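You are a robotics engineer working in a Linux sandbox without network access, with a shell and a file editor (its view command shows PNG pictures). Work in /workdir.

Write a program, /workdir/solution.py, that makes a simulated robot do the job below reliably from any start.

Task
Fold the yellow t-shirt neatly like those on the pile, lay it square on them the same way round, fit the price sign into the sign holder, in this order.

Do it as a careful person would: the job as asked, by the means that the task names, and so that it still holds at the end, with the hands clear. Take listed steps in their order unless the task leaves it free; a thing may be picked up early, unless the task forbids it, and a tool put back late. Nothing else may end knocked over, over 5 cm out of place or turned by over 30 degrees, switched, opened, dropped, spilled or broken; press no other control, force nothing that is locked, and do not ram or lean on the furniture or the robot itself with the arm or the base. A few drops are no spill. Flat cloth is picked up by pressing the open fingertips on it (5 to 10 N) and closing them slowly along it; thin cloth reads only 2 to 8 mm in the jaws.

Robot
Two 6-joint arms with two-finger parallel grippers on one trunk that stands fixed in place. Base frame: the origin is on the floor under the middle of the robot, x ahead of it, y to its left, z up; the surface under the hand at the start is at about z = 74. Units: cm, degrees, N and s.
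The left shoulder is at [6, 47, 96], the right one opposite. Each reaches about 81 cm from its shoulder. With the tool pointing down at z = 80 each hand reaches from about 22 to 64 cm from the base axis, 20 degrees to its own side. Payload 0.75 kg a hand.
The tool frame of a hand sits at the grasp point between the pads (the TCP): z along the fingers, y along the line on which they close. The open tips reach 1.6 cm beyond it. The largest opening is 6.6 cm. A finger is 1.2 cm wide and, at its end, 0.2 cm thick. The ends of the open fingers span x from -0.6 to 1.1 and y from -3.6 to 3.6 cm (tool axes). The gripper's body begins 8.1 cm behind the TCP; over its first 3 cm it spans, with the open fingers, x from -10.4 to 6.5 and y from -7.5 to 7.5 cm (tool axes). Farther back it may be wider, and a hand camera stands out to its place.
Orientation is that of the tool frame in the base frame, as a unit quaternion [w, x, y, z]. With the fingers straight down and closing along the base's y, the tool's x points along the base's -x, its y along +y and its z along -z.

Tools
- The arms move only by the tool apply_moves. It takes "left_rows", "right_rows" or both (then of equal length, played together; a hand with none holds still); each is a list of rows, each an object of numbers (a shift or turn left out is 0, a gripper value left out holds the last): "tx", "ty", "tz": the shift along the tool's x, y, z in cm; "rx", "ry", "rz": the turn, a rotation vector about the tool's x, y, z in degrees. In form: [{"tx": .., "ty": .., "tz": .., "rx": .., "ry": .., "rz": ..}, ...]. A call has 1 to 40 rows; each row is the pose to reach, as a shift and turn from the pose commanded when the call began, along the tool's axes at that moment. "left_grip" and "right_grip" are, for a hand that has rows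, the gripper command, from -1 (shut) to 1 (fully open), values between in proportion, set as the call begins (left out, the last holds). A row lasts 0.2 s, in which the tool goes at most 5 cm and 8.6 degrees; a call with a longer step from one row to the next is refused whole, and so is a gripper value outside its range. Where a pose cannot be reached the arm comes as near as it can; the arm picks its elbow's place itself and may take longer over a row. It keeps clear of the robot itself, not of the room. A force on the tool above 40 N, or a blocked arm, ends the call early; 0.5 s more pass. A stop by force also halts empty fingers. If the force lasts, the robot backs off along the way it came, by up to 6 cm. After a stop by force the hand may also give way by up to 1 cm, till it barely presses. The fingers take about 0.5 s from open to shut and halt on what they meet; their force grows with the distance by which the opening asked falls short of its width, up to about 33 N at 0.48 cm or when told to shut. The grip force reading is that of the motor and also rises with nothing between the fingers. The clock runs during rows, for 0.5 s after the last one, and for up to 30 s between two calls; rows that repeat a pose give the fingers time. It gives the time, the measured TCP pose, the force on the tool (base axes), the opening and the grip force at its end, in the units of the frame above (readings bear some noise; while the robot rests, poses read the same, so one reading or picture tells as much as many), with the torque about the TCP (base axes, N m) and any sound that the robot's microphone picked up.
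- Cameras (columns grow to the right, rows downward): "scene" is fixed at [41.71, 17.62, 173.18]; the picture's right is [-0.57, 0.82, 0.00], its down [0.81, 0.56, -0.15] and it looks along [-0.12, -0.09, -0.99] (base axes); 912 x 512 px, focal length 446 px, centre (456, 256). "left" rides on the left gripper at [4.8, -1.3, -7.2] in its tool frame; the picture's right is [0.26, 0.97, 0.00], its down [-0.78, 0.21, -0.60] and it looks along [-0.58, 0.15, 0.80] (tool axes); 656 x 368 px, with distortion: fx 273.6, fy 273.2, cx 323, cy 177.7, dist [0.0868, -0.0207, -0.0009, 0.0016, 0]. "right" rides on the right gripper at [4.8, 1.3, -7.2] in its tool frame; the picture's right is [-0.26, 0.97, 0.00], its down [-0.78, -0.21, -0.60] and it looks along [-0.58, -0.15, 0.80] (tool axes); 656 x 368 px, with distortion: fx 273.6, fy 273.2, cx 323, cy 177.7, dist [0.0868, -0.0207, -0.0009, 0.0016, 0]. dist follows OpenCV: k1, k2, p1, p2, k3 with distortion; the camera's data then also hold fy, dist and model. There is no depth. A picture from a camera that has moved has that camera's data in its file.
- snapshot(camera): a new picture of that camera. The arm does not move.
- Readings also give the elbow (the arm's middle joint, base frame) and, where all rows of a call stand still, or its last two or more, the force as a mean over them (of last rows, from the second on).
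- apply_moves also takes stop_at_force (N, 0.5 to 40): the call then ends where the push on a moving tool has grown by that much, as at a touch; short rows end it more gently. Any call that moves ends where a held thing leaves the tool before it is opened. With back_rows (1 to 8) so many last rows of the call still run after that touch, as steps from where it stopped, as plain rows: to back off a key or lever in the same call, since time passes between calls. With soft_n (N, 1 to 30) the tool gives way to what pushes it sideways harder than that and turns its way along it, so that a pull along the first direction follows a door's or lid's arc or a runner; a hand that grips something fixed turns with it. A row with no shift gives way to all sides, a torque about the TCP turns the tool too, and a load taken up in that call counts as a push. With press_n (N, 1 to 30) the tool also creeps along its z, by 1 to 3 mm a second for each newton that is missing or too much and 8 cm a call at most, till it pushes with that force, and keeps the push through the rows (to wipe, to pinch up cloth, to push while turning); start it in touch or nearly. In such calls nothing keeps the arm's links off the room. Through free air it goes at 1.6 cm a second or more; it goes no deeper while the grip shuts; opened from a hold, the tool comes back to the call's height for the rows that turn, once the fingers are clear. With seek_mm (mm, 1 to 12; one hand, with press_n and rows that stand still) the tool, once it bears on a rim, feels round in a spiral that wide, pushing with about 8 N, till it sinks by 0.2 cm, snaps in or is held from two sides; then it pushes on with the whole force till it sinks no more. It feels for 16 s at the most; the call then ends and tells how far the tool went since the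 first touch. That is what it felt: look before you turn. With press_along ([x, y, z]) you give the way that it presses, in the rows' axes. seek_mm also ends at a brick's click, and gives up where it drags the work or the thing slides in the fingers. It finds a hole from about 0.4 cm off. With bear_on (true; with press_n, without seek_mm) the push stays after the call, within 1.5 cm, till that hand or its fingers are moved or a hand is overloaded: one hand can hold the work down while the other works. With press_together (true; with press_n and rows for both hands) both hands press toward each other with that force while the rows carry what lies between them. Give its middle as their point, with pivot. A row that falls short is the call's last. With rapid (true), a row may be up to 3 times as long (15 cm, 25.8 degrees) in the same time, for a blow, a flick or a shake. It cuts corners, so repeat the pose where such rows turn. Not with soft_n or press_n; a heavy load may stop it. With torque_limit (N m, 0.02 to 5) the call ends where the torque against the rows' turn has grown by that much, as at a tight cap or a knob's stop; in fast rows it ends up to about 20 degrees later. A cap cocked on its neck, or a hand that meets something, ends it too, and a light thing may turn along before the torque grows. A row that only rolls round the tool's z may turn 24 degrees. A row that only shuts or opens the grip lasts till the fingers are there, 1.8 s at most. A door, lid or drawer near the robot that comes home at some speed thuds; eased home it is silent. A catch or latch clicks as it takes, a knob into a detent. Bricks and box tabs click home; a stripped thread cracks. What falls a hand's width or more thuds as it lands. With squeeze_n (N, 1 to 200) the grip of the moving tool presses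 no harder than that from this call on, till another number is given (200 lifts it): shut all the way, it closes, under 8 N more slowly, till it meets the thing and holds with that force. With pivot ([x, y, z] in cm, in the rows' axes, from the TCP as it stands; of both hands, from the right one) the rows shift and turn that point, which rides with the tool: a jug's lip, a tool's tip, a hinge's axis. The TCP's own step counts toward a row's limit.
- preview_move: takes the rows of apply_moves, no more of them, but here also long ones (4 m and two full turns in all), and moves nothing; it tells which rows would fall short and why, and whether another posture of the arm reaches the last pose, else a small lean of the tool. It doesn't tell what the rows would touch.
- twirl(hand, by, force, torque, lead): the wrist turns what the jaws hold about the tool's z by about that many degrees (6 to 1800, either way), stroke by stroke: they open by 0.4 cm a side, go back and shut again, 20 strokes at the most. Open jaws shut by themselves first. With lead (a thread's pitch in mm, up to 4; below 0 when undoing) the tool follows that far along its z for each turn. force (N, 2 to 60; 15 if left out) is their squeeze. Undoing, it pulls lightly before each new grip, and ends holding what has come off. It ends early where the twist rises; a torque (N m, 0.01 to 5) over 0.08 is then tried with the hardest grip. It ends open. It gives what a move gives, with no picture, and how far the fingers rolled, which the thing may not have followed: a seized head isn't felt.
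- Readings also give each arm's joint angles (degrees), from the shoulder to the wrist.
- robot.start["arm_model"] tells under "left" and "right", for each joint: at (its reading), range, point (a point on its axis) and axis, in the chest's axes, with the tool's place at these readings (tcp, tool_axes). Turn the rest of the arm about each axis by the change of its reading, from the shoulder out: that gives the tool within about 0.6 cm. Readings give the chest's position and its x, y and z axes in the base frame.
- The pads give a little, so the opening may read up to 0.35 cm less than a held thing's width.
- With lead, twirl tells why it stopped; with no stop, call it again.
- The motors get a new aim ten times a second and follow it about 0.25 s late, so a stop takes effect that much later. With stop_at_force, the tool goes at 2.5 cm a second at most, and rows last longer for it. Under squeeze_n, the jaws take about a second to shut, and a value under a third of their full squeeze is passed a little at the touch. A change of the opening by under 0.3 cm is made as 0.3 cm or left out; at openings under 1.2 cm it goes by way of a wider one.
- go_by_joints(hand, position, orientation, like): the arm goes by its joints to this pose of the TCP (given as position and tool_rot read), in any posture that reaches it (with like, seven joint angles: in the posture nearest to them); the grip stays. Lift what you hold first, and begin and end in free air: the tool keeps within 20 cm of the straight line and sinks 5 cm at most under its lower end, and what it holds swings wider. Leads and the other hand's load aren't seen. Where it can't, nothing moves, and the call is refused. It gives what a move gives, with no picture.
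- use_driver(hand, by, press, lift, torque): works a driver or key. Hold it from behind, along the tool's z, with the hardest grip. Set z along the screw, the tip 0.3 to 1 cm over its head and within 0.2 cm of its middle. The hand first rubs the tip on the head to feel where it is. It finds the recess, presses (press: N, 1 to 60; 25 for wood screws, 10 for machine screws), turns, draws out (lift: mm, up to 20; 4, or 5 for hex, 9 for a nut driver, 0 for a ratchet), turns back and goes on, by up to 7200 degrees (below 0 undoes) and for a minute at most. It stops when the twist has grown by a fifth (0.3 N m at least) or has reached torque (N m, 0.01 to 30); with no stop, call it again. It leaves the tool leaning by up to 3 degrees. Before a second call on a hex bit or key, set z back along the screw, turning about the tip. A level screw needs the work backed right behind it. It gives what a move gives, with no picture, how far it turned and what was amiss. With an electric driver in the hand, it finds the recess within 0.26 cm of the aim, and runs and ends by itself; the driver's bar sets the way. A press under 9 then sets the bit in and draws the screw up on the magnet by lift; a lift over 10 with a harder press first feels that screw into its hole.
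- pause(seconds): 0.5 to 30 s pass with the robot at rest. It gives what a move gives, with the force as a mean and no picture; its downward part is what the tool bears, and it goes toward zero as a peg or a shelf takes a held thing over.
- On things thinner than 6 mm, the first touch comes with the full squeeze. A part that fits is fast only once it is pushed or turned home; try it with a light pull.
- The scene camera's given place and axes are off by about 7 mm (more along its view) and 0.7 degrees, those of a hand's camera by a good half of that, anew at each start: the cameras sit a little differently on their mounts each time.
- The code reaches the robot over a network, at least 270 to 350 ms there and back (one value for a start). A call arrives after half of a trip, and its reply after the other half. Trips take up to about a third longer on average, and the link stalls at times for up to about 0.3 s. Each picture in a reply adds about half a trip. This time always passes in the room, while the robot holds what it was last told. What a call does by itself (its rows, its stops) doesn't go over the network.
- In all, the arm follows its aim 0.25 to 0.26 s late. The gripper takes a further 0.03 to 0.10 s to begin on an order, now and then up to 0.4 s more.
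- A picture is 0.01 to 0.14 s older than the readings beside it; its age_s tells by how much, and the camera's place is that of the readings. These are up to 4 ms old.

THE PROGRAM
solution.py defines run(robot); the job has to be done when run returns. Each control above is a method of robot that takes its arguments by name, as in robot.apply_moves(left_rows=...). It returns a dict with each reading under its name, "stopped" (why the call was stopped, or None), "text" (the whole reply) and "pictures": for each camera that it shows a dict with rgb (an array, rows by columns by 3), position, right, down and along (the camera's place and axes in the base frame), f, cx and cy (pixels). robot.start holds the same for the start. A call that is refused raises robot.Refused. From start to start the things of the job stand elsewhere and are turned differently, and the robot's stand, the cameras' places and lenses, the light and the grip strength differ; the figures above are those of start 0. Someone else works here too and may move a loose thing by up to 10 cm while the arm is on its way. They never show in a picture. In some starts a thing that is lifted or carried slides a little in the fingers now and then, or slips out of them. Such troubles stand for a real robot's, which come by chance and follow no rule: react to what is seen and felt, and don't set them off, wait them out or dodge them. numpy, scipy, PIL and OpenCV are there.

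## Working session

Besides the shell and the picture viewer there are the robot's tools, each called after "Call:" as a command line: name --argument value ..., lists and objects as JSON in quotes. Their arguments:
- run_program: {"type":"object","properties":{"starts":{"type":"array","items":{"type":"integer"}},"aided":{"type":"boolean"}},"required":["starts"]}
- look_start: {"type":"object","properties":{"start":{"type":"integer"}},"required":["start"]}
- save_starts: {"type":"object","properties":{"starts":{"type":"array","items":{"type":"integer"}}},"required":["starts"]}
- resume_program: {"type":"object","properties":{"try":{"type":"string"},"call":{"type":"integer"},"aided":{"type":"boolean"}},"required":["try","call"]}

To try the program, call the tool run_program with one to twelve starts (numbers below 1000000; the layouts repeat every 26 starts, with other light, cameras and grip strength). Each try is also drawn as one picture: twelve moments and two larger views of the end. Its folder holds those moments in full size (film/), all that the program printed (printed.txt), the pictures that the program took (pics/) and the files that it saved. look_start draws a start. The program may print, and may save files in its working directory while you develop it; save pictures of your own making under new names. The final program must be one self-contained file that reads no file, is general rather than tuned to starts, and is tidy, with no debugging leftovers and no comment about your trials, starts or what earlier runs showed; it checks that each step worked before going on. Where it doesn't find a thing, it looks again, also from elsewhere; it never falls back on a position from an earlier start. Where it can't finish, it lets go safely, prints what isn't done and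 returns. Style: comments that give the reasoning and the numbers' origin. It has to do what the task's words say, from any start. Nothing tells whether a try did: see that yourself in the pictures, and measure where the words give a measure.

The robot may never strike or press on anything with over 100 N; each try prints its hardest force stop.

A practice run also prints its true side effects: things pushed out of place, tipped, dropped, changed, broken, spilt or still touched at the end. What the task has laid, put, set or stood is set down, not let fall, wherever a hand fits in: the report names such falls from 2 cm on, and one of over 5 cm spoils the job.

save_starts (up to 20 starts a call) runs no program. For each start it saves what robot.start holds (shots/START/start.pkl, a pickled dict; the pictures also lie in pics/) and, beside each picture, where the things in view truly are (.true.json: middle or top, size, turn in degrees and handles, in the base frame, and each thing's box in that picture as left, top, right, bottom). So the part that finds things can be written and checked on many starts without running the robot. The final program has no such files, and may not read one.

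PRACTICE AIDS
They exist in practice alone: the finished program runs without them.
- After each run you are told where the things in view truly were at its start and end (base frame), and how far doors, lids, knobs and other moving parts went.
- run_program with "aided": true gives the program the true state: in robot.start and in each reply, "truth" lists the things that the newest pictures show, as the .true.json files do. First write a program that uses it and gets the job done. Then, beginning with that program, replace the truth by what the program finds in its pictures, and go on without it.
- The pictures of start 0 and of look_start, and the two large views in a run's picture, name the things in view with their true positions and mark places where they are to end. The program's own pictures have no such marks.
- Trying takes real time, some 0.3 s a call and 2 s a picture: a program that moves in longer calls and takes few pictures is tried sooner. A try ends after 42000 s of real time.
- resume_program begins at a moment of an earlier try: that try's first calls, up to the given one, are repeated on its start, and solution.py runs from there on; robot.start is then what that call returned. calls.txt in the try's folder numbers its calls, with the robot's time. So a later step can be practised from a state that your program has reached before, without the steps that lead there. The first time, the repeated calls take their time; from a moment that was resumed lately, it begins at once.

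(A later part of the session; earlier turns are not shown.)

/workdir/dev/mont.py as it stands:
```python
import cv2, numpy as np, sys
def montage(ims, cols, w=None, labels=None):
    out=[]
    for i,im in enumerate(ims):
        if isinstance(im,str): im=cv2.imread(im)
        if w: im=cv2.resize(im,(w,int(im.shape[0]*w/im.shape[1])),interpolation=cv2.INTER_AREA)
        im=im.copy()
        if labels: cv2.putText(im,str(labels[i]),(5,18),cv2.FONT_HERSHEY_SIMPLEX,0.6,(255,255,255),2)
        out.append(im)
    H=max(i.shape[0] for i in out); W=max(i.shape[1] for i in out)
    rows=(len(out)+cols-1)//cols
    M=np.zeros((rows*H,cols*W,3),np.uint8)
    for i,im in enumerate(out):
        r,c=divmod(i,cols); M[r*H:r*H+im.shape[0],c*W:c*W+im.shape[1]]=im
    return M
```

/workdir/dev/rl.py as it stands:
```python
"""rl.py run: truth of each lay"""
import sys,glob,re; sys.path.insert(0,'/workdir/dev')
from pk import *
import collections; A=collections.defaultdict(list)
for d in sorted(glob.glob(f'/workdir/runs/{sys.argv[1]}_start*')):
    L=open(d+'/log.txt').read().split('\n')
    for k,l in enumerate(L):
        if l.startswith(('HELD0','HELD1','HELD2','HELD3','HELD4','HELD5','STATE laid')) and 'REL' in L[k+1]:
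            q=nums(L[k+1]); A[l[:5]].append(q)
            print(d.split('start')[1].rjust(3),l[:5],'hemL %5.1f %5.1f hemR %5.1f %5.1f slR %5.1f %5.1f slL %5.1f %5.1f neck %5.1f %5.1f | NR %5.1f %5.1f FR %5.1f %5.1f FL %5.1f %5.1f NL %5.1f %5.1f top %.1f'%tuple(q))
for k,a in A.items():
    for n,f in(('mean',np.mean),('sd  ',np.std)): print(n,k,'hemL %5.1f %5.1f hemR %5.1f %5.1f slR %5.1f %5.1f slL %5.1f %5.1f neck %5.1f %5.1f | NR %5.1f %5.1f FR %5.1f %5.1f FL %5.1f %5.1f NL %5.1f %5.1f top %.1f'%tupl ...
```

Call:
run_program --starts '[117,123,135,122,112,108,110,113,118,119,124,126]' --aided true

```text
start 117: the program ran to its end; ended at 400 s after 237 calls; force stops 0; side effects: fair pile was pushed out of place; picture: runs/040_start117/film.png
truly, at the start (base frame, cm): yellow t-shirt middle [61.2, 29.7, 77.2], its own corners (two of the hem, then the upper outer ends) [[52.9, 30.2, 74.2], [60.0, 30.4, 74.2], [63.5, 18.5, 74.1], [57.3, 38.2, 74.1]], the middle of its top edge [68.2, 25.5, 74.5], 19% lying open; price sign middle [45.5, -14.4, 76.5], turned -102.0 degrees; sign holder top [38.5, -4.0, 74.6], turned -90.0 degrees; folded yellow t-shirt middle [59.2, 3.4, 77.1], turned -117.0 degrees; lacquer tin middle [46.0, -31.0, 77.1], turned 0.0 degrees; folded yellow t-shirt middle [59.0, 4.3, 75.0], turned -119.0 degrees; striped napkin middle [50.9, 66.3, 76.5], its own corners [[43.1, 67.8, 74.1], [47.1, 60.0, 74.2], [46.5, 57.2, 74.1], [61.1, 70.6, 75.0]], 19% lying open; cinnamon tin middle [70.0, 55.0, 76.3], turned -90.0 degrees; chocolate pack middle [70.0, 60.5, 76.5], turned 0.0 degrees; lacquer tin middle [47.0, -41.0, 77.1], turned 0.0 degrees
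truly, at the end (base frame, cm): yellow t-shirt middle [55.1, -5.2, 79.3], its own corners (two of the hem, then the upper outer ends) [[66.3, -4.5, 78.3], [63.9, -11.8, 78.5], [56.9, -1.5, 79.1], [58.0, -9.0, 78.2]], the middle of its top edge [65.0, -7.1, 78.9], 28% lying open; price sign middle [33.8, -16.3, 76.5], turned -89.0 degrees; sign holder top [38.5, -4.0, 74.6], turned -90.0 degrees; lacquer tin middle [45.5, -51.0, 77.1], turned 0.0 degrees; striped napkin middle [50.9, 66.3, 76.5], its own corners [[43.1, 67.8, 74.1], [47.1, 60.0, 74.2], [46.5, 57.2, 74.1], [61.1, 70.6, 75.0]], 19% lying open; lacquer tin middle [47.0, -41.0, 77.1], turned 0.0 degrees

start 123: the program ran to its end; ended at 413 s after 250 calls; force stops 1, the hardest at 40 N; side effects: fair pile was pushed out of place; picture: runs/040_start123/film.png
truly, at the start (base frame, cm): yellow t-shirt middle [60.5, 17.1, 77.2], its own corners (two of the hem, then the upper outer ends) [[52.3, 16.2, 74.2], [59.3, 17.6, 74.2], [64.7, 6.5, 74.1], [55.3, 24.9, 74.1]], the middle of its top edge [68.1, 14.2, 74.5], 19% lying open; price sign middle [34.6, -15.6, 76.5], turned -66.0 degrees; sign holder top [38.5, -14.0, 74.6], turned -90.0 degrees; folded yellow t-shirt middle [57.4, -16.0, 77.1], turned -83.0 degrees; folded yellow t-shirt middle [57.5, -15.3, 75.0], turned -86.0 degrees; lacquer tin middle [46.0, -41.0, 77.1], turned 0.0 degrees
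truly, at the end (base frame, cm): yellow t-shirt middle [53.0, -8.4, 79.4], its own corners (two of the hem, then the upper outer ends) [[60.8, -6.7, 78.3], [64.3, -11.6, 78.8], [56.5, -3.1, 80.3], [55.5, -10.8, 78.3]], the middle of its top edge [63.6, -6.7, 79.0], 25% lying open; price sign middle [34.6, -15.6, 76.5], turned -66.0 degrees; sign holder top [38.5, -14.0, 74.6], turned -90.0 degrees; lacquer tin middle [45.5, -61.0, 77.1], turned 0.0 degrees; lacquer tin middle [47.0, -51.0, 77.1], turned 0.0 degrees; lacquer tin middle [46.0, -41.0, 77.1], turned 0.0 degrees

start 135: the program ran to its end; ended at 428 s after 251 calls; force stops 0; side effects: fair pile was pushed out of place; picture: runs/040_start135/film.png
truly, at the start (base frame, cm): yellow t-shirt middle [53.8, 39.3, 77.2], its own corners (two of the hem, then the upper outer ends) [[46.8, 34.7, 74.2], [52.4, 39.1, 74.2], [62.2, 31.6, 74.1], [45.6, 43.8, 74.1]], the middle of its top edge [61.9, 40.0, 74.5], 19% lying open; price sign middle [45.1, -11.0, 76.5], turned -122.0 degrees; sign holder top [38.5, 1.0, 74.6], turned -90.0 degrees; folded yellow t-shirt middle [58.0, 4.3, 77.1], turned -89.0 degrees; lacquer tin middle [46.0, -26.0, 77.1], turned 0.0 degrees; folded yellow t-shirt middle [57.8, 4.6, 75.0], turned -92.0 degrees; lacquer tin middle [47.0, -36.0, 77.1], turned 0.0 degrees
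truly, at the end (base frame, cm): yellow t-shirt middle [55.9, -5.8, 79.4], its own corners (two of the hem, then the upper outer ends) [[65.9, -5.7, 78.3], [67.3, -11.7, 78.3], [57.4, -0.8, 79.1], [59.1, -10.6, 78.3]], the middle of its top edge [66.3, -7.2, 79.1], 25% lying open; price sign middle [35.0, -9.1, 76.5], turned -94.0 degrees; sign holder top [38.5, 1.0, 74.6], turned -90.0 degrees; lacquer tin middle [45.5, -46.0, 77.1], turned 0.0 degrees; lacquer tin middle [47.0, -36.0, 77.1], turned 0.0 degrees

start 122: the program ran to its end; ended at 417 s after 239 calls; force stops 0; side effects: fair pile was pushed out of place; picture: runs/040_start122/film.png
truly, at the start (base frame, cm): yellow t-shirt middle [56.0, 39.6, 77.2], its own corners (two of the hem, then the upper outer ends) [[47.8, 38.0, 74.2], [54.7, 40.0, 74.2], [61.0, 29.4, 74.1], [50.0, 46.9, 74.1]], the middle of its top edge [63.8, 37.3, 74.5], 19% lying open; price sign middle [50.3, -12.3, 76.5], turned -67.0 degrees; sign holder top [43.5, 1.0, 74.6], turned -90.0 degrees; lacquer tin middle [51.0, -26.0, 77.1], turned 0.0 degrees; folded yellow t-shirt middle [65.9, 6.9, 77.1], turned -109.0 degrees; folded yellow t-shirt middle [65.7, 7.5, 75.0], turned -112.0 degrees; lacquer tin middle [52.0, -36.0, 77.1], turned 0.0 degrees
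truly, at the end (base frame, cm): yellow t-shirt middle [56.8, -5.0, 79.2], its own corners (two of the hem, then the upper outer ends) [[67.5, -1.4, 78.3], [68.0, -11.0, 78.3], [57.6, -1.9, 79.8], [59.7, -8.0, 78.3]], the middle of its top edge [66.9, -4.8, 78.9], 28% lying open; price sign middle [39.6, -10.7, 76.5], turned -86.0 degrees; sign holder top [43.5, 1.0, 74.6], turned -90.0 degrees; lacquer tin middle [50.5, -46.0, 77.1], turned 0.0 degrees

start 112: the program ran to its end; ended at 360 s after 223 calls; force stops 0; side effects: fair pile was pushed out of place; picture: runs/040_start112/film.png
truly, at the start (base frame, cm): yellow t-shirt middle [55.2, 25.8, 77.2], its own corners (two of the hem, then the upper outer ends) [[47.1, 23.6, 74.2], [53.9, 26.0, 74.2], [60.9, 15.9, 74.1], [48.8, 32.6, 74.1]], the middle of its top edge [63.1, 24.0, 74.5], 19% lying open; price sign middle [31.2, -22.5, 76.5], turned -103.0 degrees; sign holder top [33.5, -14.0, 74.6], turned -90.0 degrees; folded yellow t-shirt middle [50.3, -16.3, 77.1], turned -74.0 degrees; folded yellow t-shirt middle [50.1, -15.5, 75.0], turned -77.0 degrees; lacquer tin middle [41.0, -41.0, 77.1], turned 0.0 degrees
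truly, at the end (base frame, cm): yellow t-shirt middle [46.8, -11.1, 79.4], its own corners (two of the hem, then the upper outer ends) [[55.5, -10.0, 78.3], [58.6, -15.3, 78.3], [49.3, -6.5, 79.2], [46.3, -15.2, 78.2]], the middle of its top edge [57.3, -8.2, 79.4], 28% lying open; price sign middle [31.2, -22.5, 76.5], turned -103.0 degrees; sign holder top [33.5, -14.0, 74.6], turned -90.0 degrees; lacquer tin middle [40.5, -61.0, 77.1], turned 0.0 degrees; lacquer tin middle [42.0, -51.0, 77.1], turned 0.0 degrees; lacquer tin middle [41.0, -41.0, 77.1], turned 0.0 degrees

start 108: the program ran to its end; ended at 439 s after 247 calls; force stops 0; side effects: fair pile was pushed out of place; picture: runs/040_start108/film.png
truly, at the start (base frame, cm): yellow t-shirt middle [59.2, 42.2, 77.2], its own corners (two of the hem, then the upper outer ends) [[51.1, 40.1, 74.2], [57.9, 42.5, 74.2], [64.9, 32.3, 74.1], [52.8, 49.1, 74.1]], the middle of its top edge [67.1, 40.4, 74.5], 19% lying open; price sign middle [39.5, -7.9, 76.5], turned -74.0 degrees; sign holder top [38.5, 6.0, 74.6], turned -90.0 degrees; lacquer tin middle [46.0, -21.0, 77.1], turned 0.0 degrees; lacquer tin middle [47.0, -31.0, 77.1], turned 0.0 degrees
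truly, at the end (base frame, cm): yellow t-shirt middle [52.1, -2.3, 79.7], its own corners (two of the hem, then the upper outer ends) [[60.7, -4.4, 78.3], [61.4, -4.2, 78.4], [52.9, 1.1, 80.0], [56.0, -5.3, 78.2]], the middle of its top edge [62.9, -2.3, 78.6], 27% lying open; price sign middle [34.1, -5.7, 76.5], turned -90.0 degrees; sign holder top [38.5, 6.0, 74.6], turned -90.0 degrees; striped napkin middle [50.9, 76.3, 76.5], its own corners [[43.0, 77.8, 74.1], [47.0, 70.0, 74.2], [46.5, 67.3, 74.1], [61.0, 80.6, 75.0]], 19% lying open; lacquer tin middle [45.5, -41.0, 77.1], turned 0.0 degrees

start 110: the program ran to its end; ended at 382 s after 226 calls; force stops 0; side effects: fair pile was pushed out of place; picture: runs/040_start110/film.png
truly, at the start (base frame, cm): yellow t-shirt middle [59.9, 24.5, 77.2], its own corners (two of the hem, then the upper outer ends) [[51.6, 24.1, 74.2], [58.7, 25.0, 74.2], [63.3, 13.6, 74.1], [55.2, 32.6, 74.1]], the middle of its top edge [67.3, 21.0, 74.5], 19% lying open; price sign middle [36.8, -11.0, 76.5], turned -74.0 degrees; sign holder top [38.5, -4.0, 74.6], turned -90.0 degrees; lacquer tin middle [46.0, -31.0, 77.1], turned 0.0 degrees; folded yellow t-shirt middle [57.5, 2.2, 77.1], turned -90.0 degrees; folded yellow t-shirt middle [57.3, 2.4, 75.0], turned -92.0 degrees
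truly, at the end (base frame, cm): yellow t-shirt middle [55.0, -6.2, 79.6], its own corners (two of the hem, then the upper outer ends) [[65.3, -7.5, 78.3], [66.5, -13.5, 78.4], [59.6, -1.5, 80.1], [53.0, -8.4, 78.3]], the middle of its top edge [64.6, -5.5, 79.3], 25% lying open; price sign middle [36.8, -11.0, 76.5], turned -74.0 degrees; sign holder top [38.5, -4.0, 74.6], turned -90.0 degrees; lacquer tin middle [45.5, -51.0, 77.1], turned 0.0 degrees; striped napkin middle [50.9, 66.3, 76.5], its own corners [[43.1, 67.8, 74.1], [47.1, 60.0, 74.2], [46.5, 57.2, 74.1], [61.1, 70.6, 75.0]], 19% lying open; lacquer tin middle [47.0, -41.0, 77.1], turned 0.0 degrees

start 113: the program ran to its end; ended at 356 s after 208 calls; force stops 0; side effects: none; picture: runs/040_start113/film.png
truly, at the start (base frame, cm): yellow t-shirt middle [61.3, 32.9, 77.2], its own corners (two of the hem, then the upper outer ends) [[53.1, 31.5, 74.2], [60.0, 33.3, 74.2], [66.1, 22.6, 74.1], [55.5, 40.3, 74.1]], the middle of its top edge [69.0, 30.5, 74.5], 19% lying open; price sign middle [34.7, -17.1, 76.5], turned -94.0 degrees; sign holder top [38.5, -4.0, 74.6], turned -90.0 degrees; folded yellow t-shirt middle [59.9, -8.0, 77.1], turned -82.0 degrees; lacquer tin middle [46.0, -31.0, 77.1], turned 0.0 degrees; folded yellow t-shirt middle [59.8, -7.2, 75.0], turned -85.0 degrees; lacquer tin middle [47.0, -41.0, 77.1], turned 0.0 degrees
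truly, at the end (base frame, cm): yellow t-shirt middle [58.1, -7.1, 79.4], its own corners (two of the hem, then the upper outer ends) [[68.0, -2.1, 78.3], [69.8, -13.4, 78.0], [60.3, -5.9, 78.7], [60.5, -6.6, 78.3]], the middle of its top edge [69.2, -5.0, 79.4], 31% lying open; price sign middle [34.7, -17.1, 76.5], turned -94.0 degrees; sign holder top [38.5, -4.0, 74.6], turned -90.0 degrees; lacquer tin middle [45.5, -51.0, 77.1], turned 0.0 degrees; striped napkin middle [50.9, 66.3, 76.5], its own corners [[43.0, 67.8, 74.1], [47.0, 60.0, 74.2], [46.5, 57.3, 74.1], [61.0, 70.6, 75.0]], 19% lying open; lacquer tin middle [47.0, -41.0, 77.1], turned 0.0 degrees

start 118: the program ran to its end; ended at 378 s after 226 calls; force stops 0; side effects: fair pile was pushed out of place; picture: runs/040_start118/film.png
truly, at the start (base frame, cm): yellow t-shirt middle [52.5, 30.0, 77.2], its own corners (two of the hem, then the upper outer ends) [[44.4, 31.9, 74.2], [51.4, 30.9, 74.2], [53.0, 18.7, 74.1], [50.0, 39.1, 74.1]], the middle of its top edge [58.7, 24.8, 74.5], 19% lying open; price sign middle [39.0, -18.4, 76.5], turned -115.0 degrees; sign holder top [38.5, -4.0, 74.6], turned -90.0 degrees; folded yellow t-shirt middle [59.0, -2.6, 77.1], turned -99.0 degrees; folded yellow t-shirt middle [58.8, -2.8, 75.0], turned -101.0 degrees; lacquer tin middle [46.0, -31.0, 77.1], turned 0.0 degrees; lacquer tin middle [47.0, -41.0, 77.1], turned 0.0 degrees; striped napkin middle [50.9, 66.3, 76.5], its own corners [[43.1, 67.8, 74.1], [47.1, 60.0, 74.2], [46.5, 57.2, 74.1], [61.1, 70.6, 75.0]], 19% lying open; cinnamon tin middle [70.0, 55.0, 76.3], turned -90.0 degrees
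truly, at the end (base frame, cm): yellow t-shirt middle [57.6, -6.2, 79.0], its own corners (two of the hem, then the upper outer ends) [[67.8, -2.2, 78.3], [68.4, -16.1, 78.3], [62.5, -2.8, 78.6], [58.1, -8.8, 78.3]], the middle of its top edge [67.6, -6.9, 78.8], 29% lying open; price sign middle [39.0, -18.4, 76.5], turned -115.0 degrees; sign holder top [38.5, -4.0, 74.6], turned -90.0 degrees; lacquer tin middle [45.5, -51.0, 77.1], turned 0.0 degrees; striped napkin middle [50.9, 66.3, 76.5], its own corners [[43.1, 67.8, 74.1], [47.1, 60.0, 74.2], [46.5, 57.2, 74.1], [61.1, 70.6, 75.0]], 19% lying open; lacquer tin middle [47.0, -41.0, 77.1], turned 0.0 degrees

start 119: the program ran to its end; ended at 428 s after 245 calls; force stops 0; side effects: fair pile was pushed out of place; picture: runs/040_start119/film.png
truly, at the start (base frame, cm): yellow t-shirt middle [53.2, 30.0, 77.2], its own corners (two of the hem, then the upper outer ends) [[45.1, 32.1, 74.2], [52.2, 30.9, 74.2], [53.3, 18.6, 74.1], [51.0, 39.1, 74.1]], the middle of its top edge [59.2, 24.6, 74.5], 19% lying open; price sign middle [52.0, -11.2, 76.5], turned -58.0 degrees; sign holder top [38.5, 1.0, 74.6], turned -90.0 degrees; lacquer tin middle [46.0, -26.0, 77.1], turned 0.0 degrees; cinnamon tin middle [70.0, 60.0, 76.3], turned -90.0 degrees
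truly, at the end (base frame, cm): yellow t-shirt middle [57.9, -7.4, 79.4], its own corners (two of the hem, then the upper outer ends) [[69.4, -2.5, 78.3], [67.8, -13.7, 78.3], [59.9, -3.5, 79.1], [59.1, -9.0, 79.0]], the middle of its top edge [68.8, -8.1, 79.0], 29% lying open; price sign middle [33.8, -10.9, 76.5], turned -89.0 degrees; sign holder top [38.5, 1.0, 74.6], turned -90.0 degrees; lacquer tin middle [45.5, -46.0, 77.1], turned 0.0 degrees; striped napkin middle [50.9, 71.3, 76.5], its own corners [[43.0, 72.8, 74.1], [47.0, 65.0, 74.2], [46.5, 62.3, 74.1], [61.0, 75.6, 75.0]], 19% lying open; lacquer tin middle [47.0, -36.0, 77.1], turned 0.0 degrees

start 124: the program ran to its end; ended at 382 s after 225 calls; force stops 0; side effects: fair pile was pushed out of place; picture: runs/040_start124/film.png
truly, at the start (base frame, cm): yellow t-shirt middle [58.6, 23.6, 77.2], its own corners (two of the hem, then the upper outer ends) [[50.4, 24.7, 74.2], [57.5, 24.4, 74.2], [60.2, 12.4, 74.1], [55.3, 32.4, 74.1]], the middle of its top edge [65.3, 19.0, 74.5], 20% lying open; price sign middle [40.7, -16.9, 76.5], turned -94.0 degrees; sign holder top [33.5, -9.0, 74.6], turned -90.0 degrees; lacquer tin middle [41.0, -36.0, 77.1], turned 0.0 degrees; folded yellow t-shirt middle [64.8, -2.3, 77.1], turned -73.0 degrees; folded yellow t-shirt middle [64.6, -1.6, 75.0], turned -76.0 degrees; lacquer tin middle [42.0, -46.0, 77.1], turned 0.0 degrees
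truly, at the end (base frame, cm): yellow t-shirt middle [55.7, -5.8, 79.5], its own corners (two of the hem, then the upper outer ends) [[62.7, -5.6, 78.3], [66.7, -11.0, 78.3], [59.1, -1.9, 79.6], [57.8, -8.2, 78.2]], the middle of its top edge [66.2, -4.5, 79.1], 27% lying open; price sign middle [40.7, -16.9, 76.5], turned -94.0 degrees; sign holder top [33.5, -9.0, 74.6], turned -90.0 degrees; lacquer tin middle [40.5, -56.0, 77.1], turned 0.0 degrees; lacquer tin middle [42.0, -46.0, 77.1], turned 0.0 degrees; lacquer tin middle [41.0, -36.0, 77.1], turned 0.0 degrees

start 126: the program ran to its end; ended at 393 s after 237 calls; force stops 0; side effects: none; picture: runs/040_start126/film.png
truly, at the start (base frame, cm): yellow t-shirt middle [62.4, 34.2, 77.2], its own corners (two of the hem, then the upper outer ends) [[54.2, 35.8, 74.2], [61.3, 35.0, 74.2], [63.1, 22.8, 74.1], [59.7, 43.2, 74.1]], the middle of its top edge [68.7, 29.1, 74.5], 19% lying open; price sign middle [34.7, -16.5, 76.5], turned -102.0 degrees; sign holder top [38.5, -4.0, 74.6], turned -90.0 degrees; lacquer tin middle [46.0, -31.0, 77.1], turned 0.0 degrees; folded yellow t-shirt middle [60.7, -5.4, 77.1], turned -97.0 degrees; folded yellow t-shirt middle [60.5, -5.7, 75.0], turned -100.0 degrees; lacquer tin middle [47.0, -41.0, 77.1], turned 0.0 degrees
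truly, at the end (base frame, cm): yellow t-shirt middle [56.1, -4.8, 79.7], its own corners (two of the hem, then the upper outer ends) [[69.3, -4.3, 78.1], [66.3, -11.6, 78.3], [56.5, -2.0, 79.6], [53.6, -8.2, 78.5]], the middle of its top edge [66.2, -4.0, 79.9], 27% lying open; price sign middle [34.7, -16.5, 76.5], turned -102.0 degrees; sign holder top [38.5, -4.0, 74.6], turned -90.0 degrees; lacquer tin middle [45.5, -51.0, 77.1], turned 0.0 degrees; striped napkin middle [50.9, 66.3, 76.5], its own corners [[43.0, 67.8, 74.1], [47.0, 60.0, 74.2], [46.5, 57.3, 74.1], [61.0, 70.6, 75.0]], 19% lying open; lacquer tin middle [47.0, -41.0, 77.1], turned 0.0 degrees
```

```bash
cd /workdir && python3 dev/rl.py 040 | sort -s -k2,2 && grep -c "" runs/040_start*/log.txt | head -20; grep -n "TROUBLE\|SLIP\|Trace" runs/040_start*/log.txt
```

```text
sd   HELD0 hemL   1.7   2.0 hemR   0.6   1.7 slR   1.4   0.8 slL   1.9   1.3 neck   0.7   1.1 | NR   0.6   0.7 FR   0.7   0.8 FL   1.6   0.9 NL   1.0   0.6 top 0.4
sd   HELD1 hemL   1.8   2.4 hemR   0.6   1.7 slR   1.5   0.8 slL   2.1   0.8 neck   0.8   1.0 | NR   0.6   0.5 FR   0.6   0.4 FL   1.6   1.2 NL   1.2   1.4 top 0.8
sd   HELD2 hemL   1.7   3.3 hemR   0.7   1.7 slR   1.6   1.2 slL   2.3   1.0 neck   0.8   1.0 | NR   0.8   0.6 FR   0.5   0.8 FL   1.5   1.6 NL   1.0   1.2 top 0.6
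sd   HELD3 hemL   1.9   2.4 hemR   0.7   1.5 slR   1.3   1.4 slL   1.7   1.4 neck   0.8   1.0 | NR   0.8   0.7 FR   0.4   0.7 FL   1.4   0.5 NL   1.0   0.8 top 0.4
sd   HELD4 hemL   1.6   2.1 hemR   0.7   1.4 slR   1.6   0.6 slL   1.9   1.2 neck   0.8   1.0 | NR   0.6   0.7 FR   0.7   0.7 FL   1.3   0.6 NL   1.1   1.0 top 0.4
sd   STATE hemL   2.0   2.4 hemR   0.8   1.9 slR   1.6   1.4 slL   2.0   1.0 neck   1.0   1.2 | NR   0.3   0.3 FR   0.7   1.3 FL   1.5   0.8 NL   1.4   1.2 top 0.4
108 HELD0 hemL   7.3  -1.4 hemR   7.4  -2.2 slR  -1.4   4.4 slL   2.1  -4.9 neck   8.8  -1.3 | NR -10.7  -6.8 FR   9.5  -7.2 FL  10.3   7.6 NL -11.3   7.7 top 82.5
110 HELD0 hemL   8.8   0.9 hemR   9.4  -7.7 slR   2.3   4.2 slL  -1.3  -5.2 neck   8.0   0.4 | NR -10.8  -7.0 FR   9.4  -8.0 FL   9.5   9.0 NL -12.5   7.8 top 82.3
112 HELD0 hemL   6.5  -1.8 hemR   8.9  -4.7 slR   2.0   4.8 slL  -4.4  -4.6 neck   9.0   2.2 | NR  -9.3  -7.1 FR  11.1  -5.7 FL   8.4   8.8 NL -12.8   7.7 top 81.9
113 HELD0 hemL   9.2   2.1 hemR   9.3  -7.0 slR   1.4   3.3 slL   0.6  -3.9 neck  10.0   0.1 | NR  -9.4  -7.6 FR   9.2  -8.5 FL  10.2   9.3 NL -11.4   8.2 top 82.9
117 HELD0 hemL   9.7   3.3 hemR   8.2  -4.2 slR  -0.3   4.8 slL   0.1  -2.2 neck   8.8   0.3 | NR -10.2  -6.8 FR   9.2  -6.3 FL   9.4  10.3 NL -11.3   7.9 top 82.2
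118 HELD0 hemL   7.0   5.3 hemR   9.1  -6.7 slR   1.9   5.6 slL  -1.6  -2.0 neck   7.9   2.3 | NR -10.5  -6.1 FR   8.7  -7.8 FL   7.2  10.8 NL -13.3   8.9 top 82.1
119 HELD0 hemL  11.5   4.2 hemR   9.2  -6.2 slR   1.7   3.9 slL   0.8  -2.0 neck  10.6   0.0 | NR -10.1  -6.5 FR   8.6  -8.1 FL  11.7   9.2 NL  -9.6   8.2 top 82.4
122 HELD0 hemL   9.3   3.7 hemR   9.5  -3.1 slR  -0.0   4.7 slL   0.8  -2.0 neck   9.0   0.7 | NR  -9.9  -7.0 FR   9.2  -7.6 FL  10.0  10.1 NL -11.6   8.3 top 82.5
123 HELD0 hemL   6.6   1.6 hemR   8.6  -3.6 slR   2.4   5.3 slL   0.9  -4.3 neck   8.7   0.6 | NR -11.1  -6.1 FR   9.0  -6.9 FL   7.0  10.0 NL -13.0   8.0 top 82.0
124 HELD0 hemL   6.6   2.3 hemR   8.6  -6.3 slR   2.9   4.1 slL   1.5  -2.1 neck   9.2   0.5 | NR  -9.6  -7.1 FR  10.1  -6.3 FL   7.5  10.2 NL -12.3   8.7 top 83.5
126 HELD0 hemL  11.1   1.3 hemR   9.0  -5.9 slR  -0.1   3.9 slL  -2.9  -5.5 neck   8.8   2.6 | NR -11.1  -5.1 FR   8.1  -7.7 FL  12.1   7.8 NL -11.6   6.8 top 82.5
135 HELD0 hemL   7.7   2.1 hemR   9.6  -3.8 slR  -1.3   6.1 slL   1.4  -3.5 neck   8.3   0.6 | NR -10.9  -5.9 FR   9.0  -6.8 FL   7.9   9.6 NL -13.4   7.2 top 81.9
mean HELD0 hemL   8.4   2.0 hemR   8.9  -5.1 slR   1.0   4.6 slL  -0.2  -3.5 neck   8.9   0.8 | NR -10.3  -6.6 FR   9.3  -7.2 FL   9.3   9.4 NL -12.0   7.9 top 82.4
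108 HELD1 hemL   6.5  -4.1 hemR   7.8  -2.2 slR  -0.8   4.2 slL   3.0  -1.9 neck   8.6  -0.1 | NR -10.7  -6.8 FR  10.4  -6.8 FL  10.5   5.6 NL -10.7   7.1 top 83.4
110 HELD1 hemL   8.5  -1.5 hemR   9.5  -7.7 slR   2.6   4.2 slL  -3.8  -2.8 neck   7.8   0.6 | NR -10.7  -7.0 FR   9.5  -8.0 FL   9.1   8.0 NL -12.5   5.5 top 82.3
112 HELD1 hemL   7.3  -2.7 hemR   9.6  -4.9 slR   2.5   2.3 slL  -4.4  -1.9 neck   9.6   2.1 | NR -10.1  -6.5 FR  10.1  -6.8 FL  10.2   7.8 NL -10.2   9.3 top 83.5
113 HELD1 hemL   9.7   1.9 hemR   9.5  -7.1 slR   0.7   2.7 slL  -0.2  -2.0 neck  10.8   0.1 | NR  -9.8  -7.3 FR   9.6  -8.0 FL  11.3   8.9 NL  -9.6   9.9 top 84.5
117 HELD1 hemL   9.3   0.5 hemR   8.5  -4.5 slR  -0.7   4.1 slL  -1.0  -1.9 neck   8.9   0.1 | NR -10.4  -7.2 FR   9.6  -7.3 FL   9.7   8.9 NL -11.2   6.9 top 82.1
118 HELD1 hemL   6.9   3.5 hemR  10.0  -5.6 slR   0.8   4.5 slL  -1.3  -1.5 neck   7.9   2.0 | NR -10.5  -6.2 FR   9.7  -7.1 FL   8.2  10.3 NL -13.7   8.7 top 82.0
119 HELD1 hemL  10.9   3.6 hemR   9.0  -3.7 slR   0.2   3.4 slL  -0.1  -0.5 neck  10.3   0.3 | NR  -9.0  -7.3 FR   8.5  -7.6 FL  10.9   9.1 NL -10.8   7.4 top 82.9
122 HELD1 hemL   8.9   3.0 hemR   9.0  -2.3 slR  -0.0   4.3 slL  -0.1  -0.9 neck   9.0  -0.9 | NR -10.0  -7.3 FR   9.6  -7.0 FL  10.7   8.6 NL -10.9   9.5 top 82.6
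123 HELD1 hemL   5.8   1.1 hemR   8.6  -4.1 slR   2.0   5.1 slL  -0.1  -2.5 neck   8.5   0.7 | NR -11.2  -6.3 FR   9.1  -7.2 FL   7.5   8.4 NL -13.3   7.2 top 82.0
124 HELD1 hemL   5.4  -0.9 hemR   8.7  -6.8 slR   2.5   3.4 slL   0.1  -2.6 neck   9.2   0.2 | NR  -9.7  -7.4 FR   9.1  -7.6 FL   7.2   9.3 NL -11.2   8.1 top 83.9
126 HELD1 hemL  11.4   1.6 hemR   8.9  -6.1 slR  -0.5   4.3 slL  -4.1  -3.0 neck   9.1   2.4 | NR  -9.9  -6.4 FR   8.4  -7.3 FL  12.6   7.8 NL -11.4   6.3 top 82.6
135 HELD1 hemL   8.7   2.0 hemR   9.9  -3.7 slR  -2.1   3.7 slL   0.9  -0.8 neck   8.5   0.6 | NR -10.9  -5.8 FR   9.1  -6.7 FL   8.5   9.9 NL -12.7   6.3 top 82.2
mean HELD1 hemL   8.3   0.7 hemR   9.1  -4.9 slR   0.6   3.8 slL  -0.9  -1.9 neck   9.0   0.7 | NR -10.2  -6.8 FR   9.4  -7.3 FL   9.7   8.6 NL -11.5   7.7 top 82.8
108 HELD2 hemL   6.5  -4.0 hemR   7.8  -2.4 slR  -1.7   3.0 slL   3.8  -1.7 neck   8.8  -1.1 | NR -10.8  -7.6 FR   9.6  -7.3 FL  10.5   4.6 NL -11.1   7.2 top 83.1
110 HELD2 hemL   8.4  -1.2 hemR   9.2  -8.1 slR   2.3   3.7 slL  -3.5  -0.9 neck   7.6   0.7 | NR -10.3  -7.4 FR   9.1  -8.4 FL   7.9   7.9 NL -13.0   4.8 top 81.9
112 HELD2 hemL   8.2  -4.0 hemR   9.5  -5.8 slR   2.3   1.9 slL  -4.0  -1.9 neck   9.2   2.1 | NR -10.2  -7.3 FR  10.3  -6.6 FL   9.6   7.7 NL -11.8   6.0 top 83.6
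113 HELD2 hemL  10.2   2.9 hemR  10.1  -8.2 slR   2.0   0.5 slL   2.1  -0.3 neck  10.8   0.2 | NR -10.1  -7.3 FR  10.0  -8.8 FL  10.6   8.6 NL -10.6   7.0 top 83.7
117 HELD2 hemL   9.2   0.4 hemR   8.7  -5.9 slR  -1.2   3.2 slL  -0.9  -2.0 neck   8.9   0.1 | NR -10.7  -7.3 FR   9.3  -8.1 FL   9.5   8.8 NL -12.0   6.3 top 82.6
118 HELD2 hemL   7.8   2.8 hemR   9.6  -7.6 slR   0.6   3.9 slL  -2.7  -1.8 neck   8.4   1.1 | NR  -8.7  -8.2 FR   9.3  -8.2 FL   8.8   9.4 NL -12.8   9.2 top 83.5
119 HELD2 hemL  10.4   3.2 hemR   8.5  -5.7 slR  -0.6   2.8 slL  -0.9   0.0 neck  10.0   0.2 | NR  -8.5  -8.5 FR   8.6  -7.5 FL  10.1   8.8 NL -11.8   5.5 top 82.6
122 HELD2 hemL   9.5   7.8 hemR   9.8  -4.9 slR   0.4   4.2 slL   0.5  -0.4 neck   8.8   0.7 | NR  -9.8  -7.2 FR   8.9  -8.1 FL   8.9  11.1 NL -11.4   6.9 top 82.4
123 HELD2 hemL   5.7  -1.7 hemR   8.3  -5.3 slR   0.6   2.6 slL  -2.6   0.4 neck   7.9   0.5 | NR  -9.5  -7.6 FR   9.1  -7.4 FL   6.2   8.1 NL -14.1   5.4 top 82.0
124 HELD2 hemL   6.2  -0.1 hemR   9.3  -8.8 slR   2.0   0.7 slL  -0.5   0.1 neck   9.1   0.1 | NR  -8.6  -8.6 FR   9.4  -9.2 FL   7.0   9.5 NL -13.0   6.9 top 83.0
126 HELD2 hemL  11.6   3.1 hemR   9.4  -5.8 slR  -1.4   3.5 slL  -3.3  -3.1 neck   8.4   2.9 | NR -10.2  -6.5 FR   8.5  -7.3 FL  11.6   9.6 NL -12.3   4.9 top 83.7
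135 HELD2 hemL   7.9   3.3 hemR   9.6  -5.0 slR  -2.5   3.9 slL   0.3  -1.4 neck   8.3   0.9 | NR  -9.1  -7.3 FR   9.1  -6.7 FL   7.7  10.6 NL -13.5   6.6 top 82.3
mean HELD2 hemL   8.5   1.0 hemR   9.2  -6.1 slR   0.2   2.8 slL  -1.0  -1.1 neck   8.8   0.7 | NR  -9.7  -7.6 FR   9.3  -7.8 FL   9.0   8.7 NL -12.3   6.4 top 82.9
108 HELD3 hemL   6.5  -2.0 hemR   7.3  -2.3 slR  -1.1   3.6 slL   1.8  -2.8 neck   8.8  -0.1 | NR -10.6  -7.0 FR   9.3  -7.5 FL   7.6  10.4 NL -12.5   6.8 top 82.6
110 HELD3 hemL   7.4   2.3 hemR   9.6  -7.8 slR   1.8   2.7 slL  -2.9  -3.5 neck   7.8   0.6 | NR -10.9  -7.2 FR   9.5  -8.2 FL   7.6  10.2 NL -13.8   7.2 top 82.1
112 HELD3 hemL   7.2  -0.1 hemR   9.6  -5.8 slR   1.6   4.4 slL  -2.8  -3.7 neck   9.3   2.3 | NR -10.1  -6.4 FR  10.3  -6.6 FL   8.9   8.8 NL -13.1   7.4 top 82.4
113 HELD3 hemL   8.9   4.5 hemR   9.8  -7.1 slR   0.2   1.1 slL   0.9  -2.0 neck  10.2  -0.0 | NR  -9.0  -8.4 FR   9.8  -8.6 FL   9.8  10.1 NL -11.8   7.9 top 83.4
117 HELD3 hemL   8.9   4.5 hemR   8.8  -6.3 slR  -0.9   3.4 slL   1.1  -2.5 neck   8.6   0.5 | NR -10.5  -7.2 FR   9.4  -8.3 FL   8.4  10.3 NL -12.9   6.9 top 82.7
118 HELD3 hemL   7.4   6.5 hemR   9.8  -7.6 slR   0.1   2.7 slL  -0.7  -2.3 neck   7.9   1.9 | NR  -8.6  -8.9 FR   9.7  -8.1 FL   7.4  10.5 NL -14.1   8.0 top 82.7
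119 HELD3 hemL  10.5   5.8 hemR   9.5  -6.4 slR   0.0   1.9 slL   0.4  -1.1 neck  10.4  -0.1 | NR  -9.1  -8.1 FR   8.7  -8.5 FL  10.4   9.9 NL -11.2   8.0 top 82.4
122 HELD3 hemL   8.9   2.8 hemR   9.8  -5.7 slR  -0.1   3.8 slL  -1.2  -3.3 neck   8.9   0.3 | NR -10.0  -7.6 FR   8.7  -8.4 FL  10.0   9.4 NL -11.5   9.1 top 82.7
123 HELD3 hemL   5.8   2.9 hemR   8.7  -5.4 slR   0.0   3.8 slL  -1.9   0.7 neck   8.2   0.4 | NR  -9.4  -7.6 FR   9.1  -7.6 FL   6.5  10.4 NL -14.0   7.7 top 82.0
124 HELD3 hemL   3.8   1.5 hemR   9.3  -8.2 slR   2.6  -0.1 slL  -1.2   0.5 neck   9.1  -0.1 | NR  -8.8  -8.6 FR   9.6  -9.0 FL   6.5   9.7 NL -13.6   9.6 top 82.7
126 HELD3 hemL  10.6   4.3 hemR   9.8  -6.4 slR  -0.2   4.6 slL  -3.9  -3.4 neck   8.2   3.1 | NR  -9.3  -7.8 FR   9.4  -7.1 FL  10.7   9.7 NL -11.6   7.5 top 83.0
135 HELD3 hemL   7.2   5.9 hemR   9.8  -5.2 slR  -2.2   4.2 slL   0.1  -1.3 neck   8.3   0.9 | NR  -8.3  -7.7 FR   9.3  -6.7 FL   7.2  10.4 NL -13.9   8.2 top 83.0
mean HELD3 hemL   7.8   3.2 hemR   9.3  -6.2 slR   0.1   3.0 slL  -0.9  -2.1 neck   8.8   0.8 | NR  -9.5  -7.7 FR   9.4  -7.9 FL   8.4  10.0 NL -12.8   7.9 top 82.6
108 HELD4 hemL   8.0   0.4 hemR   7.0  -2.7 slR  -0.7   3.9 slL   1.3  -0.9 neck   8.3  -0.4 | NR -10.7  -7.0 FR   9.9  -6.8 FL   9.7   8.6 NL -11.8   7.1 top 82.3
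110 HELD4 hemL   9.2   2.1 hemR   9.3  -7.5 slR   2.7   4.4 slL  -1.7  -4.4 neck   7.6   0.5 | NR -10.8  -7.0 FR   9.4  -7.9 FL   8.6   9.8 NL -11.9   7.5 top 82.4
112 HELD4 hemL   6.5  -1.6 hemR   8.3  -4.2 slR   1.4   4.4 slL  -4.4  -3.5 neck   8.8   2.3 | NR  -9.1  -7.2 FR  10.4  -6.2 FL   7.8   8.8 NL -12.9   7.2 top 82.2
113 HELD4 hemL   8.8   2.2 hemR   9.0  -6.7 slR   0.9   3.2 slL   0.3  -3.7 neck   9.9   0.2 | NR  -9.7  -7.8 FR   9.2  -8.1 FL  10.0   9.2 NL -11.5   8.3 top 83.3
117 HELD4 hemL   9.0   3.4 hemR   8.2  -4.2 slR  -0.8   4.4 slL   1.8  -2.7 neck   8.4   0.6 | NR -10.7  -7.1 FR   9.3  -7.1 FL   8.6  10.5 NL -12.6   6.5 top 82.0
118 HELD4 hemL   7.4   6.5 hemR   9.3  -7.2 slR   2.2   5.4 slL  -1.6  -1.0 neck   7.8   2.1 | NR -10.7  -6.2 FR   8.9  -8.2 FL   7.9  10.7 NL -13.9   9.5 top 82.6
119 HELD4 hemL  11.2   4.3 hemR   9.0  -6.0 slR   1.4   4.1 slL   1.4  -2.8 neck  10.5   0.1 | NR -10.3  -6.4 FR   8.4  -7.8 FL  11.3   9.2 NL  -9.9   7.9 top 83.3
122 HELD4 hemL   9.2   3.5 hemR   9.5  -5.4 slR  -0.9   3.5 slL   1.2  -3.6 neck   8.5   0.9 | NR -10.0  -7.1 FR   8.2  -8.5 FL   9.7   9.6 NL -12.3   7.3 top 82.1
123 HELD4 hemL   6.3   1.7 hemR   8.0  -4.0 slR   1.9   4.9 slL  -0.5  -3.8 neck   8.3   0.7 | NR -11.1  -5.9 FR   8.9  -7.1 FL   7.2   9.7 NL -13.6   7.5 top 81.9
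124 HELD4 hemL   5.6  -0.5 hemR   8.3  -5.8 slR   2.9   4.2 slL   0.3  -2.8 neck   9.1   0.5 | NR  -9.6  -7.2 FR   9.9  -6.2 FL   7.3   9.7 NL -11.6   8.9 top 82.6
126 HELD4 hemL  10.5   3.6 hemR   9.2  -5.7 slR  -0.9   4.3 slL  -2.4  -5.3 neck   7.7   3.3 | NR -11.2  -5.1 FR   8.3  -7.5 FL  10.7  10.0 NL -13.0   6.2 top 82.4
135 HELD4 hemL   8.0   2.6 hemR   9.6  -3.9 slR  -2.3   4.5 slL   1.6  -3.1 neck   8.1   0.5 | NR -11.0  -5.8 FR   8.9  -6.9 FL   7.6  10.2 NL -13.3   6.4 top 82.1
mean HELD4 hemL   8.3   2.4 hemR   8.7  -5.3 slR   0.7   4.3 slL  -0.2  -3.1 neck   8.6   0.9 | NR -10.4  -6.6 FR   9.1  -7.4 FL   8.9   9.7 NL -12.4   7.5 top 82.4
108 STATE hemL   6.5  -2.0 hemR   7.2  -1.9 slR  -1.1   3.7 slL   1.8  -2.8 neck   8.8  -0.0 | NR -10.1  -8.4 FR   9.9  -7.0 FL   8.1   9.9 NL -12.4   6.8 top 82.3
110 STATE hemL   8.4  -1.5 hemR   9.8  -7.5 slR   2.5   4.3 slL  -3.8  -2.8 neck   7.7   0.5 | NR -11.3  -7.8 FR  10.1  -8.4 FL   9.0   8.0 NL -12.5   5.8 top 82.1
112 STATE hemL   7.1  -0.1 hemR   9.3  -5.8 slR   1.6   4.4 slL  -2.8  -3.7 neck   9.2   1.4 | NR -10.3  -8.1 FR  10.6  -7.8 FL   9.1   8.4 NL -13.1   7.2 top 81.7
113 STATE hemL  10.2   2.9 hemR  10.2  -8.5 slR   2.0   0.4 slL   2.1  -0.3 neck  10.9  -0.1 | NR -10.1  -8.2 FR   9.9 -10.7 FL  10.6   8.5 NL  -9.8   7.8 top 82.0
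117 STATE hemL   9.0   3.4 hemR   8.2  -4.2 slR  -0.9   4.3 slL   1.8  -2.7 neck   8.2   0.6 | NR -10.9  -8.6 FR   9.7  -8.5 FL   8.6  10.5 NL -12.7   6.5 top 81.6
118 STATE hemL   7.4   6.5 hemR   9.3  -7.3 slR   2.2   5.4 slL  -1.6  -1.0 neck   7.7   1.8 | NR -10.6  -7.8 FR   9.3  -8.6 FL   7.9  10.6 NL -14.0   9.6 top 81.1
119 STATE hemL  11.6   3.7 hemR   9.1  -7.4 slR   2.0   3.4 slL   0.8  -2.0 neck  10.6  -1.9 | NR -10.3  -8.1 FR   8.7 -10.3 FL  11.8   8.1 NL  -9.3   7.8 top 82.0
122 STATE hemL   9.3   2.6 hemR   9.3  -7.0 slR  -0.6   2.6 slL   1.2  -3.6 neck   8.5  -0.7 | NR -10.5  -8.2 FR   8.1 -11.0 FL   9.9   9.3 NL -12.1   7.1 top 81.9
123 STATE hemL   5.8   1.1 hemR   8.7  -4.2 slR   1.9   5.2 slL   0.0  -2.4 neck   8.6   0.8 | NR -10.2  -7.9 FR   9.0  -8.0 FL   7.5   8.7 NL -13.3   7.2 top 81.6
124 STATE hemL   5.4  -0.9 hemR   8.4  -7.0 slR   2.6   3.4 slL   0.1  -2.6 neck   9.1  -0.5 | NR -10.4  -8.1 FR   9.3 -10.0 FL   6.8   9.5 NL -10.3   8.9 top 82.6
126 STATE hemL  11.6   3.1 hemR   9.7  -4.6 slR  -1.4   3.5 slL  -3.3  -3.1 neck   8.5   2.9 | NR -10.5  -7.4 FR  10.3  -6.9 FL  11.6   9.6 NL -12.3   4.9 top 82.2
135 STATE hemL   7.7   2.1 hemR   9.7  -3.8 slR  -1.3   6.1 slL   1.4  -3.5 neck   8.2   0.6 | NR -10.3  -7.4 FR   8.7  -8.1 FL   7.9   9.6 NL -13.3   7.3 top 81.9
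mean STATE hemL   8.3   1.7 hemR   9.1  -5.8 slR   0.8   3.9 slL  -0.2  -2.5 neck   8.8   0.5 | NR -10.5  -8.0 FR   9.5  -8.8 FL   9.1   9.2 NL -12.1   7.2 top 81.9
runs/040_start108/log.txt:375
runs/040_start110/log.txt:350
runs/040_start112/log.txt:394
runs/040_start113/log.txt:372
runs/040_start117/log.txt:361
runs/040_start118/log.txt:352
runs/040_start119/log.txt:371
runs/040_start122/log.txt:365
runs/040_start123/log.txt:388
runs/040_start124/log.txt:370
runs/040_start126/log.txt:364
runs/040_start135/log.txt:380
```

```bash
cd /workdir && python3 dev/pk.py 040 "108 110 112 113" "^HELD0;^HELD1;^HELD2;^HELD3;^HELD4;^STATE laid" 10 6 && cp view/a.jpg view/b.jpg && python3 dev/pk.py 040 "117 118 119 122" "^HELD0;^HELD1;^HELD2;^HELD3;^HELD4;^STATE laid" 10 6 && cp view/a.jpg view/c.jpg && python3 dev/pk.py 040 "123 124 126 135" "^HELD0;^HELD1;^HELD2;^HELD3;^HELD4;^STATE laid" 10 6; grep -H "^HELD. 4" runs/040_start*/log.txt
```

```text
runs/040_start108/log.txt:HELD3 4
runs/040_start110/log.txt:HELD1 4
runs/040_start112/log.txt:HELD3 4
runs/040_start113/log.txt:HELD2 4
runs/040_start117/log.txt:HELD4 4
runs/040_start118/log.txt:HELD4 4
runs/040_start119/log.txt:HELD0 4
runs/040_start122/log.txt:HELD4 4
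runs/040_start123/log.txt:HELD1 4
runs/040_start124/log.txt:HELD1 4
runs/040_start126/log.txt:HELD2 4
runs/040_start135/log.txt:HELD0 4
```

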